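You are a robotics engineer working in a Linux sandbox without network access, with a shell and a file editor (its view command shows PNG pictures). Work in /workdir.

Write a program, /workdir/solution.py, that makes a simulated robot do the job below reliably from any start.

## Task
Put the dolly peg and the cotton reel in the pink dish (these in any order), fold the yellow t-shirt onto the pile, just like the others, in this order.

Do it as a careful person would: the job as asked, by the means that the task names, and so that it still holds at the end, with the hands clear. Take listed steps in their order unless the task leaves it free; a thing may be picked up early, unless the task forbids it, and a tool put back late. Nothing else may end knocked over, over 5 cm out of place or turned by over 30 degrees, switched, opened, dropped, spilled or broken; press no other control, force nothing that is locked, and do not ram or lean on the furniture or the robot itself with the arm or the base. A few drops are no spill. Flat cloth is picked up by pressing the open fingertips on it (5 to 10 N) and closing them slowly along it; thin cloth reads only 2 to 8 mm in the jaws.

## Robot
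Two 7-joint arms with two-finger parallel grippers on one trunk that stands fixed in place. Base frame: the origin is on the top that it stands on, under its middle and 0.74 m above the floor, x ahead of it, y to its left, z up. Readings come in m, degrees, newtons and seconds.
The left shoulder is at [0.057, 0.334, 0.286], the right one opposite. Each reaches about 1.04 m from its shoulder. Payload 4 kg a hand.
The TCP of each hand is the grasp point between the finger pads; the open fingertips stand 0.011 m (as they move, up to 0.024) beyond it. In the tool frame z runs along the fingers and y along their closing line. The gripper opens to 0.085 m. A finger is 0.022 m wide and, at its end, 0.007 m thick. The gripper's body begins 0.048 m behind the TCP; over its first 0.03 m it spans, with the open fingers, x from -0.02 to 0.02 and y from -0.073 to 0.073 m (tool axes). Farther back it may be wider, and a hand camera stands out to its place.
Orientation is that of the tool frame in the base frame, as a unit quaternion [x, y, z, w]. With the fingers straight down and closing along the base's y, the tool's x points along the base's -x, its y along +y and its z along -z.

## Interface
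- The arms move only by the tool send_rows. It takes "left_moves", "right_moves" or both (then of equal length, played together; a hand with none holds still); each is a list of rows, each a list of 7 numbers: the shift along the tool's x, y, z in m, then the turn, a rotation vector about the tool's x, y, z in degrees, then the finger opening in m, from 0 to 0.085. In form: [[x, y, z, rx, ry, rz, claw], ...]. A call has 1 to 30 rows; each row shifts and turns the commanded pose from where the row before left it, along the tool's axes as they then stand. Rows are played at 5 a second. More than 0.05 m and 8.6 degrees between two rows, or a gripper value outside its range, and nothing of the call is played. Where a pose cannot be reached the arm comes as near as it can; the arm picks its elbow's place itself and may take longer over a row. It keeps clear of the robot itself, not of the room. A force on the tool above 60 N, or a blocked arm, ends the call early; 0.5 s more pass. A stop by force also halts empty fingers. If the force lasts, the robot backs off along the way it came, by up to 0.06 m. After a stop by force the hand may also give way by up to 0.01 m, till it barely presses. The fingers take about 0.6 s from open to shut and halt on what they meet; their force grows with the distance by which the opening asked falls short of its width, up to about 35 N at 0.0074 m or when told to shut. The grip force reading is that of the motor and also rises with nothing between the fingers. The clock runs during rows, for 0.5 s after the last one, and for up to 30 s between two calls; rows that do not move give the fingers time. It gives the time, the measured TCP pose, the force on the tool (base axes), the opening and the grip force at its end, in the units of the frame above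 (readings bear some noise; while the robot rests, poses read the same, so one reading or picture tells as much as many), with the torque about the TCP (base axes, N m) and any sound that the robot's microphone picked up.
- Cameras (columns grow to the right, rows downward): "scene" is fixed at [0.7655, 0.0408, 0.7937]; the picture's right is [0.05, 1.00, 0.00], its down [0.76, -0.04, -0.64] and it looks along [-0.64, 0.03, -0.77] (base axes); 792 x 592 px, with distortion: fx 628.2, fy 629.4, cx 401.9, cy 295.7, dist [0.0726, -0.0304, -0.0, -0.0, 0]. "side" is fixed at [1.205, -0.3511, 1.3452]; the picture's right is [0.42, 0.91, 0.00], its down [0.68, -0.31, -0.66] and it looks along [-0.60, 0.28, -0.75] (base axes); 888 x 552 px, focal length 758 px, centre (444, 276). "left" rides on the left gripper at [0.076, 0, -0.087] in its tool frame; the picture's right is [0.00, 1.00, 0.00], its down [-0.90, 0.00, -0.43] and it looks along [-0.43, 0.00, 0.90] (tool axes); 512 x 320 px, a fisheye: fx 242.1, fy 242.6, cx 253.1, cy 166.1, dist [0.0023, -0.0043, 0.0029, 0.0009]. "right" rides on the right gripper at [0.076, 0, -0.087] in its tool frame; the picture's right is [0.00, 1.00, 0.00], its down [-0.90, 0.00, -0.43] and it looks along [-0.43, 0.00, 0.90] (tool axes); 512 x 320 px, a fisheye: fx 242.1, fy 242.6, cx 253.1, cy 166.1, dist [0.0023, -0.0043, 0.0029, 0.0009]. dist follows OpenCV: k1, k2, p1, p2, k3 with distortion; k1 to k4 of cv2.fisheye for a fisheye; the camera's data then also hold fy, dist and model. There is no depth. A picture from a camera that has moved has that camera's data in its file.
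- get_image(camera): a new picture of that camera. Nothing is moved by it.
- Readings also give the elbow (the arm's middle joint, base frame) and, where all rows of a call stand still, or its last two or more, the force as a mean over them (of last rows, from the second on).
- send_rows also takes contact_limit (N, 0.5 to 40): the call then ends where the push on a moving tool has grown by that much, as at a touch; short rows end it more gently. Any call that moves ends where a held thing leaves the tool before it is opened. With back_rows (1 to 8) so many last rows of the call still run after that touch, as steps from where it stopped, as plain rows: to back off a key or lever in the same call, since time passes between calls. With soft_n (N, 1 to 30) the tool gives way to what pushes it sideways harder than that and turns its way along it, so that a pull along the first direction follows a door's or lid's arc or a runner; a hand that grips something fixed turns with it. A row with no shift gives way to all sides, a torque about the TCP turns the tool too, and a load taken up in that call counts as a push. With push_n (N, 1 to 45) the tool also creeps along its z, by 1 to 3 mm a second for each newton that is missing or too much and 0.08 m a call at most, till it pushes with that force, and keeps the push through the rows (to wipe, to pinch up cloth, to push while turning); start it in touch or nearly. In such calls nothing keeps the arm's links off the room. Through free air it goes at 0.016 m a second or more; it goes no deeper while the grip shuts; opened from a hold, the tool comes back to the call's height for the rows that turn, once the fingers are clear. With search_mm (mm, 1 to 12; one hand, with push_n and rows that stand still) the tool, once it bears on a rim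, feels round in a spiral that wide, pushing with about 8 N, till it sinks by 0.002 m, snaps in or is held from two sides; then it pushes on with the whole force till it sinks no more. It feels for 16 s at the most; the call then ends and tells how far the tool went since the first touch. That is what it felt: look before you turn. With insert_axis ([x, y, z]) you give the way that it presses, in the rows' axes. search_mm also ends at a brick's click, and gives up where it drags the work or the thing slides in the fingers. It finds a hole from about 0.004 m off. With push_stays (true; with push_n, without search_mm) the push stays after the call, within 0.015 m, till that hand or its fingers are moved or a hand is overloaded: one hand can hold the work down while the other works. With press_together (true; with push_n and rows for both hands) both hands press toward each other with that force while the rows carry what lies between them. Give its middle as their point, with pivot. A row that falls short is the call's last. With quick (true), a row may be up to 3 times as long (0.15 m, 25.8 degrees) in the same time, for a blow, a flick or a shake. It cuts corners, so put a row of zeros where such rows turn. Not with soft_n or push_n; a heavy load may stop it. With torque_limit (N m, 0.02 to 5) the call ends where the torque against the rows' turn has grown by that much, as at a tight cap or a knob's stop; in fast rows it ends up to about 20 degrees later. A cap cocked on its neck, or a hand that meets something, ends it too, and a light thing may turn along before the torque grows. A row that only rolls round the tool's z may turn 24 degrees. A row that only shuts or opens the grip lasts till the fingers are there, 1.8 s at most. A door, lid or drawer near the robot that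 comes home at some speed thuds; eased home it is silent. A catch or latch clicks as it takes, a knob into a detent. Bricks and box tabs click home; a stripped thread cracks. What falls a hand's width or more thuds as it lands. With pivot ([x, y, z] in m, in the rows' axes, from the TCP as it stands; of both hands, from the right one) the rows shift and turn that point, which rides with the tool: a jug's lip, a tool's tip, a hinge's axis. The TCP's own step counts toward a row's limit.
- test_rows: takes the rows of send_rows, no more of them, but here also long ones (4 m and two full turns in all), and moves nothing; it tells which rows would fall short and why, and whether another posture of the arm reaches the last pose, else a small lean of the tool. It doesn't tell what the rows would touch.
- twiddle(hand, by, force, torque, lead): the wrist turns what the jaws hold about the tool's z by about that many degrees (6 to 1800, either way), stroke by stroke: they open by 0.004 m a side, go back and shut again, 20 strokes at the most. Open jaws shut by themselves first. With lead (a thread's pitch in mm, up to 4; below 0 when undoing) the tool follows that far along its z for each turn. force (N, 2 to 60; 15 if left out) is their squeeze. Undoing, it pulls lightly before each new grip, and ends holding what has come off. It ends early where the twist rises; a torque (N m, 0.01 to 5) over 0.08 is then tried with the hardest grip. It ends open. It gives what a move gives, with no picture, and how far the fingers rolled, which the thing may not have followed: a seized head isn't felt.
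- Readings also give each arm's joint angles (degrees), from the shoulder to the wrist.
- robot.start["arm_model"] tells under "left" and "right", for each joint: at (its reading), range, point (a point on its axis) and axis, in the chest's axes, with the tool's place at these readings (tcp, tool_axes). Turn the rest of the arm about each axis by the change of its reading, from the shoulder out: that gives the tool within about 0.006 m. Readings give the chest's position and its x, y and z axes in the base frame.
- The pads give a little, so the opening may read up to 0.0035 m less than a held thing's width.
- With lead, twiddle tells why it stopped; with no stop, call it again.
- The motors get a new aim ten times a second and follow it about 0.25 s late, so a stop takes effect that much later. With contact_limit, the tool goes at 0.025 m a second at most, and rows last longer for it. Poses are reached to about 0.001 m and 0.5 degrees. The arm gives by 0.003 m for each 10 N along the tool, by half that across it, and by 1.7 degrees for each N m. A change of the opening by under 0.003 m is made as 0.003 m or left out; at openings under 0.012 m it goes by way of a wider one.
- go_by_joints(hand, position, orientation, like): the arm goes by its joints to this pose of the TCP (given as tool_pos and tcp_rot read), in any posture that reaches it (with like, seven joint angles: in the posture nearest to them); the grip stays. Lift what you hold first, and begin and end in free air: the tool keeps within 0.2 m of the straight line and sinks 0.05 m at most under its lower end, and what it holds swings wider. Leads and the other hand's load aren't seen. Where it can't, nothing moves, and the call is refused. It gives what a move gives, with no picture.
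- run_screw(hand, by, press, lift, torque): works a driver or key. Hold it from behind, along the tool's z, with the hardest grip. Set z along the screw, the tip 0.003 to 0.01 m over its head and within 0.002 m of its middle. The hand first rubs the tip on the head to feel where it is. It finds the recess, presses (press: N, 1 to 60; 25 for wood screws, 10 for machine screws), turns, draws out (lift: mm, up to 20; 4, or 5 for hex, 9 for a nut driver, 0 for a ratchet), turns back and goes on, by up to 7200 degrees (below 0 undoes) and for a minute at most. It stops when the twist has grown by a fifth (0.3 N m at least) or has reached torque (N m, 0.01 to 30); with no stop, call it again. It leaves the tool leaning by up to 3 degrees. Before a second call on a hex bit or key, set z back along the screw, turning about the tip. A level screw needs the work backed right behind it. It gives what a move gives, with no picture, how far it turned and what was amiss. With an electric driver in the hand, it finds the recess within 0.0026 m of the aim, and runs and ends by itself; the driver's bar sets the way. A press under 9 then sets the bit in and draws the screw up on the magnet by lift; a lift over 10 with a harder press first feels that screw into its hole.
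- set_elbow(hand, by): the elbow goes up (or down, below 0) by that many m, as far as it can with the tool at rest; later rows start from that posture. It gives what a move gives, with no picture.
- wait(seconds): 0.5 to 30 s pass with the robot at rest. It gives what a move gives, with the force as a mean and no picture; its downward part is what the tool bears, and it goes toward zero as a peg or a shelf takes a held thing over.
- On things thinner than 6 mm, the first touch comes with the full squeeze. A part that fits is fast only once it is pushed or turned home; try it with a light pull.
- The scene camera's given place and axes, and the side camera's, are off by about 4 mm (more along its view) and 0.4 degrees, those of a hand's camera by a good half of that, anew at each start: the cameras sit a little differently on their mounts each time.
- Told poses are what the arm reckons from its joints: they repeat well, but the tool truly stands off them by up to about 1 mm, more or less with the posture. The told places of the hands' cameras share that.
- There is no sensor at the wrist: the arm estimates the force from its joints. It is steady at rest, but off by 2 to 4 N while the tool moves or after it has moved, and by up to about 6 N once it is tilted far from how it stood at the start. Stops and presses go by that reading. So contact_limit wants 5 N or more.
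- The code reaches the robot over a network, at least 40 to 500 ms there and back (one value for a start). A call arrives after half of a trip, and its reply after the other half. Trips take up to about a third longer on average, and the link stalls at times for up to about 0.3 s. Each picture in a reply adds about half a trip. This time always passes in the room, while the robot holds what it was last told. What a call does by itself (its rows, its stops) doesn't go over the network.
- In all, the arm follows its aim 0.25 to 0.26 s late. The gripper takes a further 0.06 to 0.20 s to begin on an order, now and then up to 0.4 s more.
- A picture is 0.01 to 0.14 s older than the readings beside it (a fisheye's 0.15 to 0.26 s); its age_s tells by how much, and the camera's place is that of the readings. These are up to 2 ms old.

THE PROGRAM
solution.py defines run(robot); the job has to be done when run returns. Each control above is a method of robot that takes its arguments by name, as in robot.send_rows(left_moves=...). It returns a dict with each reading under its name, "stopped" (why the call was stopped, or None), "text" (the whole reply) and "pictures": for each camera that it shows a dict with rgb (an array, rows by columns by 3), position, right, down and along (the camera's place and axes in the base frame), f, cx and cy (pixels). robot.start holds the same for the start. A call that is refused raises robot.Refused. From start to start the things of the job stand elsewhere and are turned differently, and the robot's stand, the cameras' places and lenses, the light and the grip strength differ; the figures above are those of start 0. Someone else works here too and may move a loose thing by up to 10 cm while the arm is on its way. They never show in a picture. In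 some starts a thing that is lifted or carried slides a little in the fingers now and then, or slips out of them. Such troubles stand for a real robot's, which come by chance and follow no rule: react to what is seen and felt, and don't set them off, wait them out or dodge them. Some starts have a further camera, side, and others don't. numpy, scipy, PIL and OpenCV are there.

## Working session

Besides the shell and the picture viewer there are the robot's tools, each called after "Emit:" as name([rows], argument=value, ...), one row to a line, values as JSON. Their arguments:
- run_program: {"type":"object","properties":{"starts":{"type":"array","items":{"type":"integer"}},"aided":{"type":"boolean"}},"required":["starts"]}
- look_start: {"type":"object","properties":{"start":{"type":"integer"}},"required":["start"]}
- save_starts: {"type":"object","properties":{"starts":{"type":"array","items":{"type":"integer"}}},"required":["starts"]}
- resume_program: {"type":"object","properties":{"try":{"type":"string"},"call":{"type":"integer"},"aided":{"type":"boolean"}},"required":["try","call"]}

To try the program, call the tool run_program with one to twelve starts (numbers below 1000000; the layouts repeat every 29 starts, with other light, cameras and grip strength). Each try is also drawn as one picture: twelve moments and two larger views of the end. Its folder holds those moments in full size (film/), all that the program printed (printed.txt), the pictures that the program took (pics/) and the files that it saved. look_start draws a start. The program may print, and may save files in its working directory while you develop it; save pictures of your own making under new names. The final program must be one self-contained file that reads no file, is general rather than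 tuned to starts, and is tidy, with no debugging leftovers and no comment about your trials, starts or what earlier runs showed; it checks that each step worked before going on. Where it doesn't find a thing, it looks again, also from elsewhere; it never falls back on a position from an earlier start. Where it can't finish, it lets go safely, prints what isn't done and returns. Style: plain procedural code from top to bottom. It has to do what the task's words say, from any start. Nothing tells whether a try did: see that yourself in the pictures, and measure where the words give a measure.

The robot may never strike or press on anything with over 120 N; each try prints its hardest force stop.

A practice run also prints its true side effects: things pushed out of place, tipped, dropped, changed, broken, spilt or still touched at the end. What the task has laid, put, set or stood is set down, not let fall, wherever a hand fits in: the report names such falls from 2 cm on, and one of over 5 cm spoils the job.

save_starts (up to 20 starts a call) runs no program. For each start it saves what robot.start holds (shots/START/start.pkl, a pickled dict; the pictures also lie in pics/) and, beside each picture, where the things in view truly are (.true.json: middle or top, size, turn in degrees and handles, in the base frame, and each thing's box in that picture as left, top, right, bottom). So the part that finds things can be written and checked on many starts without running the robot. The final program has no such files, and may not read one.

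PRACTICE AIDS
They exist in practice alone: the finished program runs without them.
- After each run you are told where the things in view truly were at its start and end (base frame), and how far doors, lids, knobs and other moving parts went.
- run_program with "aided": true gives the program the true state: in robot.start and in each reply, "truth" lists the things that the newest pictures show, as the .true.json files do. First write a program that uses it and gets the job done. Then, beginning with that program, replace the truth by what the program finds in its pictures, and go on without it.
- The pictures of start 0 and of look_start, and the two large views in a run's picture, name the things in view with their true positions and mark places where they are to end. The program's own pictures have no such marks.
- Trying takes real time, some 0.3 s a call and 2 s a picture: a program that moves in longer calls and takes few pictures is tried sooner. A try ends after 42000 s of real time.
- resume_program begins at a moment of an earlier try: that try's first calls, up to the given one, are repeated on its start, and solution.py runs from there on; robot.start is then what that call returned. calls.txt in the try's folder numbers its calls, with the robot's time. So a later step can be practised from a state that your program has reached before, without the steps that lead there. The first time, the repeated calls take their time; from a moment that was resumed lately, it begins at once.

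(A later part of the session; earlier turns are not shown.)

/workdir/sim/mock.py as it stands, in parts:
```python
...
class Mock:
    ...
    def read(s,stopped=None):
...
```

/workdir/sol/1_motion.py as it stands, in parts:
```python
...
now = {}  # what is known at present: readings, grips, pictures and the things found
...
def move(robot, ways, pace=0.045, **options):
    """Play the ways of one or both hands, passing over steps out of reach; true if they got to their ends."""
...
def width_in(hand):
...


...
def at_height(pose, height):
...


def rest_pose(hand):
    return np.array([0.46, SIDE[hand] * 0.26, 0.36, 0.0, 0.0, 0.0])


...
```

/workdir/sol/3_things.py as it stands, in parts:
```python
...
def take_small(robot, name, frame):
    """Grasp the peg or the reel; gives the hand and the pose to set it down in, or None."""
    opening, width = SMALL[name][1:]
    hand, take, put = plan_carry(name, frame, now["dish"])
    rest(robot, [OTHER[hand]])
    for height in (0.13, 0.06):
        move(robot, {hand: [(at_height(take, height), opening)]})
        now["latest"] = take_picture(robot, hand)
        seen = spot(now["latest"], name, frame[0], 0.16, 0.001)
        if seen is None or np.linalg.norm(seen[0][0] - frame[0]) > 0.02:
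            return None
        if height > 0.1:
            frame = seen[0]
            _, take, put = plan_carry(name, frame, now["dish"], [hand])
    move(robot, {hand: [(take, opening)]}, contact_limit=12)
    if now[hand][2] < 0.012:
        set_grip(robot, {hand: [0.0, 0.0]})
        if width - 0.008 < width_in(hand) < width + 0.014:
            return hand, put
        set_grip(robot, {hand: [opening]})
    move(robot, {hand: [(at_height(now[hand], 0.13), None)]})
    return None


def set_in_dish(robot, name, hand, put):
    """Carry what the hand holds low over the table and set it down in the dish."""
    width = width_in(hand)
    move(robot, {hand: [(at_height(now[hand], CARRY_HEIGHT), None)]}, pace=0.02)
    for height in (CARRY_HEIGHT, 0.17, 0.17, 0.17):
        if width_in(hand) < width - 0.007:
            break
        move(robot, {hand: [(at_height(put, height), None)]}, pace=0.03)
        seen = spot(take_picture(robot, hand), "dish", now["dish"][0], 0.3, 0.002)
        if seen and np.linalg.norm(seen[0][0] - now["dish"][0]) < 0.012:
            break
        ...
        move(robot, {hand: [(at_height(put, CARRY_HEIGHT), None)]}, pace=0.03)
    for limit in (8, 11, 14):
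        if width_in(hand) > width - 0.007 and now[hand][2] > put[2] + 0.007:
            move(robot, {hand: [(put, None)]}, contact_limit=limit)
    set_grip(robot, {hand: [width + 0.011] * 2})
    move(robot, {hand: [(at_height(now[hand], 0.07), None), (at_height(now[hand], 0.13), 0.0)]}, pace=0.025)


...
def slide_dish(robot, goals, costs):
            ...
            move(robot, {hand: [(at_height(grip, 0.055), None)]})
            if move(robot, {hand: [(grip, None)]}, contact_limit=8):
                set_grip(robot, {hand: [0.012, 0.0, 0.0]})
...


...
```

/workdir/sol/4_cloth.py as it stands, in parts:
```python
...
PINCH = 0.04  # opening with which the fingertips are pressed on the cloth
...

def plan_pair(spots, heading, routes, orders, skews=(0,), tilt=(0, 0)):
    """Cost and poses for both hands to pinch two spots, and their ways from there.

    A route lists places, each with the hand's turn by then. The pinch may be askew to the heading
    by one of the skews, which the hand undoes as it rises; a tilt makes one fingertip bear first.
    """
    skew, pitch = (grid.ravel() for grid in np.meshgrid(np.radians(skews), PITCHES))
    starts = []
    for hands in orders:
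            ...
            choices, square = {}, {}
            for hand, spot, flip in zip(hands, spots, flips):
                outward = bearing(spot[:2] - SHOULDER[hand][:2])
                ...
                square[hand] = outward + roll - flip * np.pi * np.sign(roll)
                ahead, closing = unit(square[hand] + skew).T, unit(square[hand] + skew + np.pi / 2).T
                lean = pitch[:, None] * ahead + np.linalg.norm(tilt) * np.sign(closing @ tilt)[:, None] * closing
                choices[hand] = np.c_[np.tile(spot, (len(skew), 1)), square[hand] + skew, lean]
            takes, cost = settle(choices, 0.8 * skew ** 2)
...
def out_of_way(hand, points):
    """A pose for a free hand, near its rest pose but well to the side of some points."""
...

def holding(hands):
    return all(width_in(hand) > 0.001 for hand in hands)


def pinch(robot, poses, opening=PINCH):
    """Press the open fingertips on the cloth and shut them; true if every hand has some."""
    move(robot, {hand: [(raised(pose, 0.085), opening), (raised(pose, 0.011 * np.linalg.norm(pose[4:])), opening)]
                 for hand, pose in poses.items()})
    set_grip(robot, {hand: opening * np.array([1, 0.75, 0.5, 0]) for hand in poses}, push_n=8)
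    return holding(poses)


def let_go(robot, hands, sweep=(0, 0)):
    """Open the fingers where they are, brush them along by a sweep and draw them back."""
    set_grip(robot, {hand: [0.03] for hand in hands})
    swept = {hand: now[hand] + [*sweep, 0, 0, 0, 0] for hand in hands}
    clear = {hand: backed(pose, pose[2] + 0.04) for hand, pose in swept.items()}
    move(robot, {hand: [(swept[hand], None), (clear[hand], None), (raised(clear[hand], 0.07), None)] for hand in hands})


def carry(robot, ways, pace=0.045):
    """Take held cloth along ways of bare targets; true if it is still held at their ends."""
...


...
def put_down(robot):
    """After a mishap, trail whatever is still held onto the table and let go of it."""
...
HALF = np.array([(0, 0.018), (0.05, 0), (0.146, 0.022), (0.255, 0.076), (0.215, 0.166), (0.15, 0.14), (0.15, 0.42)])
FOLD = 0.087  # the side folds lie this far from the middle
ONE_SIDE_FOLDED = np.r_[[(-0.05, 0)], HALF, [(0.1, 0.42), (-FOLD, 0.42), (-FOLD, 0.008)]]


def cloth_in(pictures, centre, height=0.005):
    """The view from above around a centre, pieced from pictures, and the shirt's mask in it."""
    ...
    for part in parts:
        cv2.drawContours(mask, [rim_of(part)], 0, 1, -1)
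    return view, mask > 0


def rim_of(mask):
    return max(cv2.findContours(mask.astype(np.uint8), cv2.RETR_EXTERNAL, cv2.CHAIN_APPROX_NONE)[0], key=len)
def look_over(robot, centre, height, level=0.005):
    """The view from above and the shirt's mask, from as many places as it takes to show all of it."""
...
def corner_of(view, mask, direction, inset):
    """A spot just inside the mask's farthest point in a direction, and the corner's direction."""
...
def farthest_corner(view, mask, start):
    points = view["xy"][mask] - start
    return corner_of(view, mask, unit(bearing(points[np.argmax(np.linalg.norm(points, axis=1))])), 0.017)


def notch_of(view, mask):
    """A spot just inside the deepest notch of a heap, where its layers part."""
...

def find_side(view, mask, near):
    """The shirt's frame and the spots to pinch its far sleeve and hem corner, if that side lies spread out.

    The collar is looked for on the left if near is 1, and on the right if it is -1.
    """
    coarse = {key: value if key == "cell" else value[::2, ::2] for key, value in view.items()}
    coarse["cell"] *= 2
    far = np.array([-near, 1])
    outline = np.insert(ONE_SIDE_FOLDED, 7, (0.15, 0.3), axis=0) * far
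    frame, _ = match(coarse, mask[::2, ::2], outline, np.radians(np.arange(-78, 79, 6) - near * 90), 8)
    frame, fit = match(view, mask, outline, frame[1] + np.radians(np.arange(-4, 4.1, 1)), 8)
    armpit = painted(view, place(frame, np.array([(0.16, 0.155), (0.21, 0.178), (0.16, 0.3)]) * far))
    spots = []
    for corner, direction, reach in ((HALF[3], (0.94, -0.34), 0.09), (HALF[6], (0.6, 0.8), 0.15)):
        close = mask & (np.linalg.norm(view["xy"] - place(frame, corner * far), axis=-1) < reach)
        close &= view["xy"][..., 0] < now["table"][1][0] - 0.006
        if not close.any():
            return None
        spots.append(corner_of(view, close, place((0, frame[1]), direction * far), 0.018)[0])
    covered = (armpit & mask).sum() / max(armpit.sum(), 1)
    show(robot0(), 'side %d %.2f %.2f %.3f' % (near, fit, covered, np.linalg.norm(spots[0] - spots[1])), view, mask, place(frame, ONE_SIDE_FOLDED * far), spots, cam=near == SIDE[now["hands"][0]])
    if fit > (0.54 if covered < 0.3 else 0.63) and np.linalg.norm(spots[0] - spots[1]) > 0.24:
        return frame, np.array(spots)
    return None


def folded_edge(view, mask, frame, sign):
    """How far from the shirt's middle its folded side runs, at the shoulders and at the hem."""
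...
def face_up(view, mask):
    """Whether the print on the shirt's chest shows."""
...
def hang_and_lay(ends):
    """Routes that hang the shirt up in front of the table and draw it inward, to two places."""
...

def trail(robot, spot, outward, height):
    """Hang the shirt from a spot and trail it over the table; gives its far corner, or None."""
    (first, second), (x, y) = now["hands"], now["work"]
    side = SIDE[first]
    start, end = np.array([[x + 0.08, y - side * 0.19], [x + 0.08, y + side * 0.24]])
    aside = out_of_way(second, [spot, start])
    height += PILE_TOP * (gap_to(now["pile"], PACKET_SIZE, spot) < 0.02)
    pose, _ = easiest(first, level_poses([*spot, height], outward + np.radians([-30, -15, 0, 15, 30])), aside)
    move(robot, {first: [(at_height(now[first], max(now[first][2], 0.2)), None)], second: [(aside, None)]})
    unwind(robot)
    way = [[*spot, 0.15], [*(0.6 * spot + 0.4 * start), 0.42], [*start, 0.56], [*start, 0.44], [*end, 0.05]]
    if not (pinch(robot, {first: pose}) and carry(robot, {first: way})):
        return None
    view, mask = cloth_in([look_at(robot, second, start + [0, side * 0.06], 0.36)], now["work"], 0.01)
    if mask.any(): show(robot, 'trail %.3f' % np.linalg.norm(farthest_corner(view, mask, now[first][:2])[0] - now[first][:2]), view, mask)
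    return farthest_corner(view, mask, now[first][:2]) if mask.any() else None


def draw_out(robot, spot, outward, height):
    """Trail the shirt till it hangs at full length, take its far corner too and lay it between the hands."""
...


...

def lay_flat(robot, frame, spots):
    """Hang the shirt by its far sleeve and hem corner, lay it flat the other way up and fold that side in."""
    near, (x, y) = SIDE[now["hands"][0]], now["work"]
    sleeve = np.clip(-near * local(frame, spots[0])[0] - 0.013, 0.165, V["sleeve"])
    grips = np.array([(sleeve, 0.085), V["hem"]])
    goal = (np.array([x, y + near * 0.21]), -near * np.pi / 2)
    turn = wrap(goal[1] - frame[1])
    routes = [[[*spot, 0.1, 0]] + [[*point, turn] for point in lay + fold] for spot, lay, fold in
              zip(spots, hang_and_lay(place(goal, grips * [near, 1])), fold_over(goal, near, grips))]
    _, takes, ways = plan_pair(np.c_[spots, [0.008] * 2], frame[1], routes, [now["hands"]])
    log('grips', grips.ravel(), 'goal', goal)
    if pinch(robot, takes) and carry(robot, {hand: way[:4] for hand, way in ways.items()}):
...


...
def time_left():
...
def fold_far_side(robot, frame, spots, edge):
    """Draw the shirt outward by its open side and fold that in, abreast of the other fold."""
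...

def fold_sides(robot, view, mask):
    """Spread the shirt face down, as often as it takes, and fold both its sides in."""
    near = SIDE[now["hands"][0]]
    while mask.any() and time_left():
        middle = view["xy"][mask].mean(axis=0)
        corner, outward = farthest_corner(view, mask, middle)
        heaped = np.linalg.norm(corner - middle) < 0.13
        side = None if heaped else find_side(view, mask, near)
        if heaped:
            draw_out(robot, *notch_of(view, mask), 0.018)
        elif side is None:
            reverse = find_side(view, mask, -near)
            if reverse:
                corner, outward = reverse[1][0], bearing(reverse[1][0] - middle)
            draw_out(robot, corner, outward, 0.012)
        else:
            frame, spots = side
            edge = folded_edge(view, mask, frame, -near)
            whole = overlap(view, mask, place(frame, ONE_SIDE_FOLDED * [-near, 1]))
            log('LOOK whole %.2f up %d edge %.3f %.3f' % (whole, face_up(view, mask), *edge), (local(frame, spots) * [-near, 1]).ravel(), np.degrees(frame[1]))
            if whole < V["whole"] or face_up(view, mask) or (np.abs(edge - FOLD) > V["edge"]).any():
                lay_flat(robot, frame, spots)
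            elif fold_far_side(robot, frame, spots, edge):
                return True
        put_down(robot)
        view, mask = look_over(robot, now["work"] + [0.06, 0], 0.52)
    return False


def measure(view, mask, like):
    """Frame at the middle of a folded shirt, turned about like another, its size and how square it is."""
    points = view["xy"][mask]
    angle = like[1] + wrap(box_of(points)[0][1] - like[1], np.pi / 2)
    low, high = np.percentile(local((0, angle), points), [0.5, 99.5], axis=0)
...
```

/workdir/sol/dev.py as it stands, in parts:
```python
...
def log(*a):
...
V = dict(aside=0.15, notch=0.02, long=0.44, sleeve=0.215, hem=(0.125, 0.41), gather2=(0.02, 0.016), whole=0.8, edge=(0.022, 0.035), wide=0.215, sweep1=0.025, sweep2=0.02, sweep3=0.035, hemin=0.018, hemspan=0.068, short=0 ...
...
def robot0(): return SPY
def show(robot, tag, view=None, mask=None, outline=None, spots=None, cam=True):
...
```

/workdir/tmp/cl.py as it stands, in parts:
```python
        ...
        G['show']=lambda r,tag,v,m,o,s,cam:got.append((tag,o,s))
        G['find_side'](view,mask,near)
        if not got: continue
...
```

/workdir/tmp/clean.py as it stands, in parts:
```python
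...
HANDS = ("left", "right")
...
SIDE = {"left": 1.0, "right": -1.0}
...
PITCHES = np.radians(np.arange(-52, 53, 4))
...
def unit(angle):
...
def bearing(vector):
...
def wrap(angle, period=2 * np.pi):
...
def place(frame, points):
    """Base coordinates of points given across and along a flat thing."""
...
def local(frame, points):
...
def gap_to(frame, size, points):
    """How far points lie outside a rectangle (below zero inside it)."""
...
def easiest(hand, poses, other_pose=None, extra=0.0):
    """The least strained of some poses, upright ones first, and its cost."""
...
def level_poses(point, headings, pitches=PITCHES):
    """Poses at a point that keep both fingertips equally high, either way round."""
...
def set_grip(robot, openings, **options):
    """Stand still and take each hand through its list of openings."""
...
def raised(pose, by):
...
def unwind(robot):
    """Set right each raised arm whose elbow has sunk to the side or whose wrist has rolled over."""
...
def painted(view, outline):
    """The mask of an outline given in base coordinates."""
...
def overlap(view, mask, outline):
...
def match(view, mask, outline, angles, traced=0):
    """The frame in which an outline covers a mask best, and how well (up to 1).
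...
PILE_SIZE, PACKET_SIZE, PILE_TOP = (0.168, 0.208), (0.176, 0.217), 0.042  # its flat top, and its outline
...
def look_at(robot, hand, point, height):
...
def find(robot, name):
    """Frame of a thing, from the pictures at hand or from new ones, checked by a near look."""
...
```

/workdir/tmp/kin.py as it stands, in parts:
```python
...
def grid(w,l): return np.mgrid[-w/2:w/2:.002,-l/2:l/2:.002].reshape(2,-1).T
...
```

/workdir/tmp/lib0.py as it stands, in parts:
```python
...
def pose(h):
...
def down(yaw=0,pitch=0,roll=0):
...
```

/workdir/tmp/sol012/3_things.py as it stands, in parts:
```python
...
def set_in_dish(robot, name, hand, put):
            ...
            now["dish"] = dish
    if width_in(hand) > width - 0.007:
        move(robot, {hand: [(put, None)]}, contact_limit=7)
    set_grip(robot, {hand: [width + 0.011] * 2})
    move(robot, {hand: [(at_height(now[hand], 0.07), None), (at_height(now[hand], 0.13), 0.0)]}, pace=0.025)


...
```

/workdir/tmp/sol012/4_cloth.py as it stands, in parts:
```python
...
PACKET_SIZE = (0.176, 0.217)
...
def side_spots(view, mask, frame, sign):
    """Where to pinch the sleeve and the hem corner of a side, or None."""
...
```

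```bash
cd /workdir/sol; cat 9_run.py dev.py variants.py build.sh
```

```text
# ---------------------------------------------------------------- the job

def begin(robot):
    now.clear()
    now.update({"grip": {hand: 0.085 for hand in HANDS}, "gain": {}, "pictures": [], "dish stood": [],
                "table": (np.array([-0.16, -0.4]), np.array([0.5, 0.4])),
                "room": (np.array([-0.2, -0.44]), np.array([0.6, 0.44]))})
    note(robot.start)


def find_shirt(robot):
    """The view from above and the mask of the shirt, wherever and however it lies, or None."""
    frame = find(robot, "shirt")
    return frame and look_over(robot, frame[0], 0.42, 0.02)


def fold_shirt(robot):
    """Fold the shirt onto the pile, starting over till it lies there neatly."""
    while time_left():
        now["pile"] = now.get("pile") or find_pile(robot)
        seen = find_shirt(robot)
        if now["pile"] is None or seen is None:
            return False
        choose_work_place()
        log('pile', now['pile'][0], np.degrees(now['pile'][1]), 'work', now['work'])
        stood = len(now["dish stood"])
        for _ in range(2):
            make_room(robot, ((now["work"] + [0.03, 0], np.pi / 2), (0.6, 0.5)), seen[0]["xy"][seen[1]][::20])
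        if len(now["dish stood"]) > stood:
            seen = find_shirt(robot) or seen
        if fold_sides(robot, *seen) and fold_in_half(robot):
            bring_dish_back(robot, place(now["shirt"], np.mgrid[-0.1:0.11:0.02, -0.12:0.13:0.02].reshape(2, -1).T))
            now["pile"] = find_pile(robot) or now["pile"]
            if put_on_pile(robot) and lies_neatly(robot):
                return True
        log('AGAIN')
        put_down(robot)
        rest(robot, HANDS)
        now["pictures"] = [take_picture(robot, hand) for hand in HANDS] + now["pictures"][2:]
    return False


def run(robot):
    begin(robot)
    survey(robot)
    log('table', now['table'], now['room'])
    undone = []
    for name in ("reel", "peg"):
        if not put_in_dish(robot, name):
            undone.append(f"the {name} is not in the dish")
    if undone or not fold_shirt(robot):
        undone.append("the t-shirt is not folded onto the pile")
    if "dish" in now and not bring_dish_back(robot):
        undone.append("the dish is not back in its place")
    rest(robot, HANDS)
    print("Not done: " + "; ".join(undone) if undone else "Done.")


import time as _time, json as _json, traceback as _tb
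np.set_printoptions(precision=3, suppress=True, linewidth=220)
_T0 = _time.time()
def log(*a):
    with open('log.txt', 'a') as f: print(*a, file=f)
def _truth(r):
    t = r.get('truth')
    return t if isinstance(t, list) else (t or {}).get('things', [])
class Spy:
    def __init__(s, robot): s.r = robot; s.start = robot.start; s.Refused = robot.Refused; s.n = 0; s.truth = {t['name']: t for t in _truth(robot.start)}
    def __getattr__(s, name):
        def call(**kw):
            import inspect
            who = '/'.join(f.function for f in inspect.stack(0)[1:5] if f.function not in ('move', 'set_grip', '<listcomp>', 'run', '_run'))
            s.n += 1
            if _time.time() - _T0 > V.get('limit', 7000): raise TimeoutError
            try: r = getattr(s.r, name)(**kw)
            except s.Refused as e: log(s.n, name, who, 'REFUSED', e); raise
            for t in _truth(r): s.truth[t['name']] = t
            if V.get('dz') and 'left_tool_pos' in r:
                r = dict(r)
                for h in HANDS: r[h + '_tool_pos'] = [round(a - b, 4) for a, b in zip(r[h + '_tool_pos'], (0, 0, V['dz']))]
            opts = {k: (len(v) if k.endswith('moves') else v) for k, v in kw.items() if k not in ('position', 'orientation', 'like')}
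            line = f"{s.n} t={r.get('time', 0):.1f} real={_time.time() - _T0:.0f} {who} {opts}"
            if name == 'get_image':
                with open('state_%03d.json' % s.n, 'w') as f: _json.dump({'poses': {h: now[h].tolist() for h in HANDS}, 'open': {h: width_in(h) for h in HANDS}, 'gain': {h: g.tolist() for h, g in now['gain'].items()}, 'table': np.array(now['table']).tolist(), 'truth': _truth(r), 'who': who}, f)
            elif 'left_tool_pos' in r:
                for h in HANDS:
                    if h + '_moves' in kw or kw.get('hand') == h:
                        line += f"\n      {h[0]} {r[h + '_tool_pos']} F{r[h + '_force']} o{r[h + '_opening']} g{r[h + '_finger_force']} q{[round(q) for q in r[h + '_joint angles']]}"
                if r['stopped']: line += '\n      STOP ' + str(r['stopped'])
                for l in r['text'].split('\n'):
                    if l and not l.startswith(('time', 'left_', 'right_', 'chest', 'truth')) and 'joints allow' not in l: line += '\n      # ' + l[:300]
            log(line)
            return r
        return call
_run = run
def run(robot):
    global SPY
    SPY = Spy(robot)
    try: _run(SPY)
    except Exception:
        log(_tb.format_exc()); print(_tb.format_exc()[-300:])
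import os as _os
START = int(_os.getcwd().split('start')[-1])
V = dict(aside=0.15, notch=0.02, long=0.44, sleeve=0.215, hem=(0.125, 0.41), gather2=(0.02, 0.016), whole=0.8, edge=(0.022, 0.035), wide=0.215, sweep1=0.025, sweep2=0.02, sweep3=0.035, hemin=0.018, hemspan=0.068, short=0.055, grips=(0.047, 0.038, 0.03), sidein=0.027, open=0.055, tilt=0.09, back=0.0, endz=0.02, off=0.03)
exec(open('/workdir/sol/variants.py').read())
_shown = [0]
def robot0(): return SPY
def show(robot, tag, view=None, mask=None, outline=None, spots=None, cam=True):
    _shown[0] += 1; name = 'v%02d_%s' % (_shown[0], tag.split()[0])
    if view is not None:
        im = view['rgb'][..., ::-1].copy(); im[~view['known']] //= 2
        im[cv2.Canny(mask.astype('u1') * 255, 1, 2) > 0] = (255, 0, 0)
        if outline is not None: cv2.polylines(im, [((outline - view['xy'][0, 0]) / view['cell'])[:, ::-1].astype('i4')], True, (0, 0, 255), 1)
        for p in ([] if spots is None else spots): cv2.circle(im, tuple(int(v) for v in ((p - view['xy'][0, 0]) / view['cell'])[::-1]), 4, (255, 0, 255), -1)
        cv2.putText(im, tag, (4, im.shape[0] - 8), 0, .55, (0, 0, 255), 2); cv2.imwrite(name + '_top.png', im)
    if cam:
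        spot = np.r_[now['pile'][0] if tag[:3] in ('end', 'ove') or tag == 'down' and now['left'][2] > 0.045 else now['work'] + [0.08, 0], 0.1]; best = None
        for cam in ('scene', 'side'):
            c = robot.start['pictures'].get(cam)
            if c:
                d = spot - c['position']; z = d @ c['along']; h, w = c['rgb'].shape[:2]
                room = min((w / 2 - abs(d @ c['right']) / z * c['f']), (h / 2 - abs(d @ c['down']) / z * c['f'])) * z / c['f']
                score = min(room, .33) - .02 * z
                if best is None or score > best[0]: best = (score, cam)
        p = robot.get_image(camera=best[1])['pictures'][best[1]]; cv2.imwrite(name + '_cam.png', p['rgb'][..., ::-1])
    t = SPY.truth.get('yellow t-shirt', {})
    log('SHOW', tag, {k: t.get(k) for k in ('centre', 'own_corners', 'neck', 'lies_open', 'top_z')})

_plan = plan
def plan(ways, start=None):
    if start: return _plan(ways, start)
    tr = _plan(ways); n = len(next(iter(tr.values())))
    for h in tr:
        c = [strain(h, tr[h][k, :6], tr[OTHER[h]][k, :6] if OTHER[h] in tr else None)[0] for k in range(n)]
        if max(c) > 0.8: log('   STRAIN', h, np.round(max(c), 2), int(np.argmax(c)), '/', n, tr[h][np.argmax(c), :6])
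    return tr

V.update(limit=11500)
if START in (1, 4, 11): V.update(short=0.04, grips=(0.033, 0.028, 0.04), tilt=0.14)
if START in (5, 7): V.update(short=0.035, grips=(0.026, 0.033, 0.04), open=0.06, tilt=0.21)
if START in (2, 6, 13, 4, 7, 22): V.update(sweep3=0.0)
cd /workdir/sol; cat [1-9]_*.py > /workdir/tmp/clean.py; cat /workdir/tmp/clean.py dev.py > /workdir/solution.py; python -c "import ast;ast.parse(open('/workdir/solution.py').read())"
```

```bash
cd /workdir/sol; cp -r /workdir/sol /workdir/tmp/sol013; python - <<'EOF'
import re
def sub(fn, old, new, count=1):
    s=open(fn).read()
    assert s.count(old)>=1, (fn, old)
    assert count!=1 or s.count(old)==1, (fn, old, s.count(old))
    open(fn,'w').write(s.replace(old,new))

# --- motion
sub('1_motion.py', '''def rest_pose(hand):''', '''def lower(robot, hand, pose):
    """Bring a hand gently down to a pose; false if it bears on something on the way."""
    idle = now["reply"][hand + "_force"][2]
    move(robot, {hand: [(pose, None)]}, contact_limit=8)
    for _ in range(14):  # the arm's own drag can pass for a touch, so the force at rest decides
        if now[hand][2] < pose[2] + 0.003 or now["reply"][hand + "_force"][2] > idle + 8:
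            break
        move(robot, {hand: [(at_height(pose, max(pose[2], now[hand][2] - 0.004)), None)]})
    return now[hand][2] < pose[2] + 0.006


def rest_pose(hand):''')

# --- things
sub('3_things.py', '''    move(robot, {hand: [(take, opening)]}, contact_limit=12)
    if now[hand][2] < 0.012:
''', '''    if lower(robot, hand, take):
''')
sub('3_things.py', '''    for limit in (8, 11, 14):
        if width_in(hand) > width - 0.007 and now[hand][2] > put[2] + 0.007:
            move(robot, {hand: [(put, None)]}, contact_limit=limit)
''', '''    if width_in(hand) > width - 0.007:
        lower(robot, hand, put)
''')
sub('3_things.py', '''            if move(robot, {hand: [(grip, None)]}, contact_limit=8):''', '''            if lower(robot, hand, grip):''')
EOF
grep -h -A1 "contact_limit" /workdir/runs/013_start{0,1,2,4,10}/log.txt | grep -v "^--" | paste - - | awk '{print $1,$4,$(NF-19),$(NF-18),$(NF-17),$(NF-16),$(NF-15),$(NF-14),$(NF-13),$(NF-12),$(NF-11),$(NF-10),$(NF-9),$(NF-8)}' | head -60; cat /workdir/tmp/kin.py
```

```text
18 take_small/put_in_dish {'right_moves': 2, 'contact_limit': 12} r [0.4611, -0.1407, 0.027] F[-0.2, -0.2, -0.7] o0.0579
23 set_in_dish/put_in_dish {'right_moves': 1, 'contact_limit': 8} r [0.1778, -0.148, 0.032] F[-0.6, 1.5, -0.7] o0.0314
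39 take_small/put_in_dish {'right_moves': 2, 'contact_limit': 12} r [0.2714, 0.0167, 0.0253] F[0.0, 0.1, -0.1] o0.0422
44 set_in_dish/put_in_dish {'right_moves': 1, 'contact_limit': 8} r [0.2105, -0.1932, 0.0313] F[1.2, -0.3, 0.2] o0.0147
61 slide_dish/make_room/fold_shirt {'right_moves': 1, 'contact_limit': 8} r [0.2339, -0.1323, 0.0458] F[-0.3, 0.3, 0.5] o0.0259
422 slide_dish/<genexpr>/bring_dish_back {'right_moves': 1, 'contact_limit': 8} r [0.2657, -0.336, 0.0453] F[1.3, 1.5, -0.3] o0.0259
18 take_small/put_in_dish {'right_moves': 2, 'contact_limit': 12} r [0.3958, -0.1043, 0.028] F[-0.5, -0.5, -0.2] o0.058
23 set_in_dish/put_in_dish {'right_moves': 1, 'contact_limit': 8} r [0.2285, -0.0773, 0.0334] F[-0.7, 0.0, -0.7] o0.0316
38 take_small/put_in_dish {'left_moves': 2, 'contact_limit': 12} l [0.3632, 0.206, 0.0289] F[0.1, -0.6, 1.4] o0.042
43 set_in_dish/put_in_dish {'left_moves': 1, 'contact_limit': 8} l [0.2389, -0.1221, 0.033] F[-0.8, -0.6, 0.6] o0.0148
60 slide_dish/make_room/fold_shirt {'right_moves': 1, 'contact_limit': 8} r [0.2889, -0.0793, 0.0458] F[-0.4, -0.5, 0.7] o0.026
18 take_small/put_in_dish {'right_moves': 2, 'contact_limit': 12} r [0.2567, -0.5312, 0.028] F[0.2, 0.5, -0.4] o0.058
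23 set_in_dish/put_in_dish {'right_moves': 1, 'contact_limit': 8} r [0.0951, -0.5905, 0.0324] F[1.2, -0.3, 0.9] o0.0312
37 take_small/put_in_dish {'right_moves': 2, 'contact_limit': 12} r [0.3313, -0.4781, 0.0277] F[0.2, -0.6, 0.1] o0.0424
42 set_in_dish/put_in_dish {'right_moves': 1, 'contact_limit': 8} r [0.123, -0.6293, 0.033] F[1.1, 0.7, -0.3] o0.0152
57 slide_dish/make_room/fold_shirt {'right_moves': 1, 'contact_limit': 8} r [0.1303, -0.6625, 0.0462] F[0.7, 1.1, 0.9] o0.026
141 slide_dish/<genexpr>/bring_dish_back {'right_moves': 1, 'contact_limit': 8} r [0.1385, -0.8179, 0.0451] F[1.9, -0.5, 1.2] o0.026
183 slide_dish/make_room/fold_shirt {'right_moves': 1, 'contact_limit': 8} r [0.1293, -0.6636, 0.0452] F[0.5, 1.2, -0.3] o0.026
18 take_small/put_in_dish {'right_moves': 2, 'contact_limit': 12} r [0.4228, -0.5137, 0.0262] F[-0.6, 0.9, 0.5] o0.0581
23 set_in_dish/put_in_dish {'right_moves': 1, 'contact_limit': 8} r [0.1998, -0.5297, 0.0326] F[-1.4, -0.1, 2.1] o0.0313
37 take_small/put_in_dish {'right_moves': 2, 'contact_limit': 12} r [0.3588, -0.5724, 0.0242] F[-1.8, 1.2, 6.3] o0.0421
42 set_in_dish/put_in_dish {'right_moves': 1, 'contact_limit': 8} r [0.1646, -0.5005, 0.0308] F[0.2, 1.8, 1.5] o0.0149
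58 slide_dish/make_room/fold_shirt {'right_moves': 1, 'contact_limit': 8} r [0.1583, -0.5727, 0.0454] F[-0.1, 0.4, 1.1] o0.0259
20 take_small/put_in_dish {'left_moves': 2, 'contact_limit': 12} l [0.016, 0.5452, 0.0272] F[3.1, -1.1, -0.2] o0.0581
25 set_in_dish/put_in_dish {'left_moves': 1, 'contact_limit': 8} l [0.1891, 0.5882, 0.0326] F[1.9, -1.5, 1.2] o0.0312
40 take_small/put_in_dish {'left_moves': 2, 'contact_limit': 12} l [0.2172, 0.385, 0.0264] F[1.0, -1.8, 1.4] o0.0425
45 set_in_dish/put_in_dish {'left_moves': 1, 'contact_limit': 8} l [0.2083, 0.5303, 0.032] F[-2.2, -0.3, 2.7] o0.0147
62 slide_dish/make_room/fold_shirt {'left_moves': 1, 'contact_limit': 8} l [0.2457, 0.5807, 0.0461] F[-0.1, 0.5, 1.0] o0.026
from ld import *
from piles import *
import time
globals().update({k:G[k] for k in 'place unit strain HANDS OTHER SIDE rest_pose plan'.split()})
V=G['V'];V.update(eval(os.environ.get('V','{}')))
what=sys.argv[1].split(',');ns=[int(a) for a in sys.argv[2].split(',')] if len(sys.argv)>2 else sorted(PILES)
pp=G['plan_pair'];out=[]
def spy(*a,**k):
    t=time.time();b=pp(*a,**k);tr=plan({h:[(p,None) for p in w] for h,w in b[2].items()},b[1])
    c=np.array([[strain(h,tr[h][k,:6],tr[OTHER[h]][k,:6])[0] for h in HANDS] for k in range(len(tr['left']))]);k=c.max(1).argmax()
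    d=lambda p:'%4.0f|%3.0f %3.0f'%tuple(np.degrees(p[3:6]))
    out.append('%.1f L%.1f R%.1f @%d/%d take l(%s) r(%s) end l(%s) r(%s) %.1fs'%(b[0],*c.max(0),k,len(c),d(b[1]['left']),d(b[1]['right']),d(tr['left'][-1]),d(tr['right'][-1]),time.time()-t))
    if os.environ.get('D'):
        for k in range(len(c)): print(k,c[k].round(1),tr['left'][k,:3],d(tr['left'][k]),tr['right'][k,:3],d(tr['right'][k]))
    raise StopIteration
G['plan_pair']=spy
def grid(w,l): return np.mgrid[-w/2:w/2:.002,-l/2:l/2:.002].reshape(2,-1).T
for n in ns:
    x,y,a=PILES[n];now['table'],now['room']=table(n);now['pile']=(np.array([x,y]),np.radians(a));G['choose_work_place']();now['grip']={h:0 for h in HANDS}
    for h in HANDS: now[h]=rest_pose(h)
    if os.environ.get('REV'): now['hands']=now['hands'][::-1]
    near=SIDE[now['hands'][0]];wx,wy=now['work'];fr=(np.array([wx,wy+near*.21]),-near*np.pi/2);sx=min(now['table'][1][0]-.17,.33)
    for w in what:
      try:
        if w=='lay': G['lay_flat'](None,fr,place(fr,np.array([(.228,.09),(.137,.407)])*[-near,1]))
        if w=='diag':
            f2=(np.array([wx+.17,wy+near*.14]),fr[1]-near*.87);G['lay_flat'](None,f2,place(f2,np.array([(.228,.09),(.125,.38)])*[-near,1]))
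        if w=='far': G['fold_far_side'](None,fr,place(fr,np.array([(.228,.09),(.137,.407)])*[-near,1]),np.array([.087,.087]))
        if w=='half':
            now['shirt']=(np.array([sx,wy]),fr[1]);G['look_at_folded']=lambda *a:(place(now['shirt'],grid(.18,.415)),np.array([.18,.415]));G['fold_in_half'](None)
        if w=='put':
            c=abs(wy+near*.21);pull=max(c-.335,min(max(c-V['aside'],0),.22+abs(abs(wy)-.36)*0 if abs(wy)>.2 else 1));now['shirt']=(np.array([sx,wy+near*(.1-pull)]),fr[1]);G['look_at_folded']=lambda *a:(place(now['shirt'],grid(.18,.215)),np.array([.18,.215]));G['put_on_pile'](None)
      except StopIteration: print(n,(x,y,a),now['work'],w,out[-1])
```

```bash
cd /workdir/sol; cat > /workdir/tmp/ed.py <<'EOF'
def sub(fn, old, new):
    fn='/workdir/sol/'+fn
    s=open(fn).read()
    assert s.count(old)==1, (fn, old, s.count(old))
    open(fn,'w').write(s.replace(old,new))
def subdef(fn, name, new):
    fn='/workdir/sol/'+fn
    s=open(fn).read()
    a=s.index('def '+name+'(')
    b=s.find('\n\n\n',a)
    if b<0: b=len(s.rstrip('\n'))
    open(fn,'w').write(s[:a]+new.strip('\n')+s[b:])
EOF
cd /workdir/tmp; python - <<'EOF'
from ed import *
F='4_cloth.py'
sub(F,'''def plan_pair(spots, heading, routes, orders, skews=(0,), tilt=(0, 0)):''','''def plan_pair(spots, heading, routes, orders, skews=(0,), splay=0, tilt=(0, 0)):''')
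sub(F,'''    A route lists places, each with the hand's turn by then. The pinch may be askew to the heading
    by one of the skews, which the hand undoes as it rises; a tilt makes one fingertip bear first.
    """
    skew, pitch = (grid.ravel() for grid in np.meshgrid(np.radians(skews), PITCHES))
''','''    A route lists places, each with the hand's turn by then. The two pinches are turned apart by
    the splay and each may be askew by one of the skews (degrees), which the hand undoes as it
    rises. A tilt makes one fingertip bear first.
    """
    skew, pitch = (grid.ravel() for grid in np.meshgrid(np.radians(skews), PITCHES))
''')
sub(F,'''            for hand, spot, flip in zip(hands, spots, flips):''','''            for hand, spot, flip, apart in zip(hands, spots, flips, np.radians([-splay, splay])):''')
sub(F,'''                ahead, closing = unit(square[hand] + skew).T, unit(square[hand] + skew + np.pi / 2).T
''','''                headings = square[hand] + apart + skew
                ahead, closing = unit(headings).T, unit(headings + np.pi / 2).T
''')
sub(F,'''np.c_[np.tile(spot, (len(skew), 1)), square[hand] + skew, lean]''','''np.c_[np.tile(spot, (len(skew), 1)), headings, lean]''')
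subdef(F,'holding','''
def holding(hands):
    return all(now["grip"][hand] == 0 and width_in(hand) > 0.001 for hand in hands)
''')
subdef(F,'pinch','''
def pinch(robot, poses, opening=PINCH):
    """Press the open fingertips on the cloth and shut them, farther in after a miss; true if all have some."""
    for _ in range(3):
        move(robot, {hand: [(at_height(now[hand], max(now[hand][2], 0.04)), None), (raised(pose, 0.085), opening),
                            (raised(pose, 0.011 * np.linalg.norm(pose[4:])), opening)] for hand, pose in poses.items()})
        set_grip(robot, {hand: opening * np.array([1, 0.75, 0.5, 0]) for hand in poses}, push_n=8)
        poses = {hand: pose + [*(0.012 * unit(bearing(now["cloth"] - pose[:2]))), 0, 0, 0, 0]
                 for hand, pose in poses.items() if width_in(hand) < 0.0015}
        if not poses:
            return True
    return False
''')
sub(F,'''        cv2.drawContours(mask, [rim_of(part)], 0, 1, -1)
    return view, mask > 0
''','''        cv2.drawContours(mask, [rim_of(part)], 0, 1, -1)
    if parts:
        now["cloth"] = view["xy"][parts[0]].mean(axis=0)
    return view, mask > 0
''')
sub(F,'''axis=1))])), 0.017)''','''axis=1))])), 0.024)''')
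subdef(F,'find_side','''
def find_side(view, mask, near):
    """How well the shirt's far side lies spread out, its frame and the spots to pinch its sleeve and hem; or None.

    The collar is looked for on the left if near is 1, and on the right if it is -1.
    """
    coarse = {key: value if key == "cell" else value[::2, ::2] for key, value in view.items()}
    coarse["cell"] *= 2
    far = np.array([-near, 1])
    outline = np.insert(ONE_SIDE_FOLDED, 7, (0.15, 0.3), axis=0) * far
    frame, _ = match(coarse, mask[::2, ::2], outline, np.radians(np.arange(-78, 79, 6) - near * 90), 8)
    frame, fit = match(view, mask, outline, frame[1] + np.radians(np.arange(-4, 4.1, 1)), 8)
    armpit = painted(view, place(frame, np.array([(0.16, 0.155), (0.21, 0.178), (0.16, 0.3)]) * far))
    covered = (armpit & mask).sum() / max(armpit.sum(), 1)
    spots = side_spots(view, mask, frame, far, HALF[[3, 6]])
    if spots is not None: show(robot0(), 'side %d %.2f %.2f %.3f' % (near, fit, covered, np.linalg.norm(spots[0] - spots[1])), view, mask, place(frame, ONE_SIDE_FOLDED * far), spots, cam=near == 1)
    return None if spots is None or fit < (0.535 if covered < 0.25 else 0.6) else (fit, near, frame, spots)


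def find_hung_by_sleeves(view, mask, near):
    """The frame and the spots to pinch one side of a shirt that was laid down by both sleeves, or None."""
    outline = np.r_[HUNG_BY_SLEEVES, HUNG_BY_SLEEVES[::-1] * [-1, 1]]
    frame, fit = match(view, mask, outline, np.radians(np.arange(-15, 16, 3)))
    spots = side_spots(view, mask, frame, np.array([-near, 1]), HUNG_BY_SLEEVES[[0, 3]])
    if fit > 0.75: show(robot0(), 'tee %.2f' % fit, view, mask, place(frame, outline), spots, cam=False)
    return None if spots is None or fit < V["tee"] else (frame[1], spots)
''')
sub(F,'''def find_side(''','''def side_spots(view, mask, frame, far, corners):
    """The spots to pinch the sleeve and the hem corner that are expected at two places, or None."""
    spots = []
    for corner, direction, reach, inset in zip(corners, ((0.94, -0.34), (0.6, 0.8)), (0.09, 0.15), (0.026, 0.022)):
        close = mask & (np.linalg.norm(view["xy"] - place(frame, corner * far), axis=-1) < reach)
        close &= view["xy"][..., 0] < now["table"][1][0] - 0.006
        if not close.any():
            return None
        spots.append(corner_of(view, close, place((0, frame[1]), direction * far), inset)[0])
    return np.array(spots) if np.linalg.norm(spots[0] - spots[1]) > 0.21 else None


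def find_side(''')
sub(F,'''(-FOLD, 0.42), (-FOLD, 0.008)]]
''','''(-FOLD, 0.42), (-FOLD, 0.008)]]
HUNG_BY_SLEEVES = np.array([(0.215, 0), (0.215, 0.035), (0.15, 0.065), (0.15, 0.35)])
''')
subdef(F,'trail','''
def trail(robot, spot, outward, height):
    """Hang the shirt from a spot and trail its end on the table; gives its far corner, or None."""
    (first, second), (x, y) = now["hands"], now["work"]
    side = SIDE[first]
    start, end = np.array([[x + 0.08, y - side * 0.22], [x + 0.08, y + side * 0.28]])
    aside = out_of_way(second, [spot, start])
    height += PILE_TOP * (gap_to(now["pile"], PACKET_SIZE, spot) < 0.02)
    pose, _ = easiest(first, level_poses([*spot, height], outward + np.radians([-30, -15, 0, 15, 30])), aside)
    move(robot, {first: [(at_height(now[first], max(now[first][2], 0.2)), None)], second: [(aside, None)]})
    unwind(robot)
    way = [[*spot, 0.15], [*(0.6 * spot + 0.4 * start), 0.42], [*start, 0.56], [*end, 0.2]]
    if not (pinch(robot, {first: pose}) and carry(robot, {first: way})):
        return None
    view, mask = cloth_in([look_at(robot, second, start + [0, side * 0.11], 0.36)], now["work"], 0.01)
    if mask.any(): show(robot, 'trail %.3f' % np.linalg.norm(farthest_corner(view, mask, now[first][:2])[0] - now[first][:2]), view, mask, spots=[farthest_corner(view, mask, now[first][:2])[0], now[first][:2]])
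    return farthest_corner(view, mask, now[first][:2]) if mask.any() else None
''')
subdef(F,'draw_out','''
def draw_out(robot, spot, outward, height, trails):
    """Trail the shirt from a spot, then from its far corner; take that end's far corner too and lay it down."""
    (first, second), (x, y) = now["hands"], now["work"]
    corner = trail(robot, spot, outward, height)
    if corner and trails > 1:
        carry(robot, {first: [[*(now[first][:2] + [0, SIDE[first] * 0.02]), 0.06]]})
        let_go(robot, [first])
        corner = trail(robot, *corner, 0.01)
    if corner is None:
        return
    pose, _ = easiest(second, level_poses([*corner[0], 0.008], corner[1] + np.radians([-20, 0, 20])))
    if pinch(robot, {second: pose}):
        span = min(np.linalg.norm(now[first][:2] - now[second][:2]) + 0.3 * now[first][2] - 0.02, 0.45)
        routes = hang_and_lay(np.array([[max(x - 0.09, 0.15), y + SIDE[hand] * span / 2] for hand in HANDS]))
        carry(robot, {hand: [raised(now[hand][:3], 0.09), *route] for hand, route in zip(HANDS, routes)})
''')
sub(F,'''def lay_flat(robot, frame, spots):''','''def lay_flat(robot, angle, spots, sleeve):''')
sub(F,'''    sleeve = np.clip(-near * local(frame, spots[0])[0] - 0.013, 0.165, V["sleeve"])
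    grips = np.array([(sleeve, 0.085), V["hem"]])''','''    grips = np.array([(np.clip(sleeve - 0.013, 0.165, V["sleeve"]), 0.085), V["hem"]])''')
sub(F,'''    turn = wrap(goal[1] - frame[1])
''','''    turn = wrap(goal[1] - angle)
''')
sub(F,'''plan_pair(np.c_[spots, [0.008] * 2], frame[1], routes, [now["hands"]])
    log('grips\'''','''plan_pair(np.c_[spots, [0.008] * 2], angle, routes, [now["hands"]])
    log('grips\'''')
subdef(F,'fold_sides','''
def fold_sides(robot, view, mask):
    """Spread the shirt face down, as often as it takes, and fold both its sides in."""
    while mask.any() and time_left():
        middle = view["xy"][mask].mean(axis=0)
        corner, outward = farthest_corner(view, mask, middle)
        heaped = np.linalg.norm(corner - middle) < 0.125
        sides = [] if heaped else [side for side in (find_side(view, mask, near) for near in (1, -1)) if side]
        _, near, frame, spots = max(sides, key=lambda side: side[0], default=[None] * 4)
        if sides and abs(now["work"][1]) < 0.15:
            now["hands"] = HANDS[::near]
        if heaped:
            draw_out(robot, *notch_of(view, mask), 0.018, 2)
        elif not sides:
            hung = find_hung_by_sleeves(view, mask, SIDE[now["hands"][0]])
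            if hung:
                lay_flat(robot, *hung, HALF[3, 0])
            else:
                draw_out(robot, corner, outward, 0.012, 2)
        elif near != SIDE[now["hands"][0]]:
            draw_out(robot, spots[0], bearing(spots[0] - middle), 0.012, 1)
        else:
            edge = folded_edge(view, mask, frame, -near)
            whole = overlap(view, mask, place(frame, ONE_SIDE_FOLDED * [-near, 1]))
            log('LOOK whole %.2f up %d edge %.3f %.3f' % (whole, face_up(view, mask), *edge), (local(frame, spots) * [-near, 1]).ravel(), np.degrees(frame[1]))
            if whole < V["whole"] or face_up(view, mask) or (np.abs(edge - FOLD) > V["edge"]).any():
                lay_flat(robot, frame[1], spots, -near * local(frame, spots[0])[0])
            elif fold_far_side(robot, frame, spots, edge):
                return True
        put_down(robot)
        view, mask = look_over(robot, now["work"] + [0.06, 0], 0.52)
    return False
''')
EOF
grep -n "V\[" /workdir/sol/4_cloth.py | wc -l; python grid.py 013 o.png 2>/dev/null; sed -n 1,30p cl.py; cat mkdata.py; cat ld.py
```

```text
21
from ld import *
import pickle
globals().update({k:G[k] for k in 'place local match painted overlap corner_of ONE_SIDE_FOLDED HALF'.split()})
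rows=[];last=None
for b in ('012','013'):
  for d in pickle.load(open(f'data{b}.pkl','rb')):
    if 'look_over/fold_sides' not in d['who']: continue
    P=np.array(d['truth']['own_corners'])[:,:2]
    if last is not None and abs(P-last).max()<.04: continue
    last=P;view,mask=d['view'],d['mask'];now['table']=d['table'];now['hands']=('left','right')
    for near in (1,-1):
        got=[]
        G['show']=lambda r,tag,v,m,o,s,cam:got.append((tag,o,s))
        G['find_side'](view,mask,near)
        if not got: continue
        tag,o,s=got[0];fit,cov,dist=map(float,tag.split()[2:])
        e=min((max(np.linalg.norm(s[0]-P[t])-.02,np.linalg.norm(s[1]-P[h])),np.linalg.norm(s[0]-P[t]),np.linalg.norm(s[1]-P[h])) for t,h in((3,0),(2,1)))
        rows.append((fit,cov,dist,overlap(view,mask,o),mask.sum()*4e-6,e[1],e[2],d['run'],d['n'],near))
rows.sort(reverse=True)
for r in rows:
    if r[0]>.5 or max(r[5]-.02,r[6])<.06: print('fit %.2f cov %.2f dist %.3f whole %.2f area %.3f  err %.2f %.2f %s/%d %d'%r,'GOOD' if max(r[5]-.02,r[6])<.06 else '')
from ev import *
import pickle,re
G['V']={'notch':.02}
for b in sys.argv[1].split(','):
  data=[]
  for run in sorted(glob.glob(f'/workdir/runs/{b}_start*')):
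    if not glob.glob(run+'/state_*'): continue
    group=[];S=list(shots(run))
    for i,(f,sf) in enumerate(S):
        who=json.load(open(sf))['who']
        if 'take_picture' not in who: continue
        if not re.search('fold_sides|draw_out|find_sleeve|fold_|put_on_pile|look_over|shirt',who): continue
        c,st,T=pic(f,sf);y=T.get('yellow t-shirt');group.append(c)
        nxt=json.load(open(S[i+1][1]))['who'] if i+1<len(S) else ''
        if 'look_over' in who and 'look_over' in nxt and len(group)<3: continue
        pics,group=group,[]
        if not y: continue
        view,mask=G['cloth_in'](pics,np.array(y['centre'][:2]),0.025 if '/find/' in who else 0.005)
        if mask.any(): data.append(dict(run=run.split('/')[-1],who=who,view=view,mask=mask,truth=y,table=G['now']['table'],n=int(sf[-8:-5]),poses=st['poses']))
  pickle.dump(data,open(f'data{b}.pkl','wb'));print(b,len(data))
import json,glob,cv2,numpy as np,os,sys
G={};exec(compile(open('/workdir/tmp/clean.py').read(),'/workdir/tmp/clean.py','exec'),G);now=G['now']
G['log']=lambda *a:None;G['show']=lambda *a,**k:None;G['robot0']=lambda:None
src=open('/workdir/sol/dev.py').read();exec([l for l in src.split('\n') if l.startswith('V = ')][0],G)
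np.set_printoptions(precision=3,suppress=True,linewidth=200)
def states(d):
    """(call number, state, picture-loader) for the hand pictures of a run"""
    out=[]
    pics=sorted(glob.glob(d+'/pics/*.png'))
    for f in sorted(glob.glob(d+'/state_*.json')):
        out.append((int(f[-8:-5]),json.load(open(f))))
    return out,pics
```

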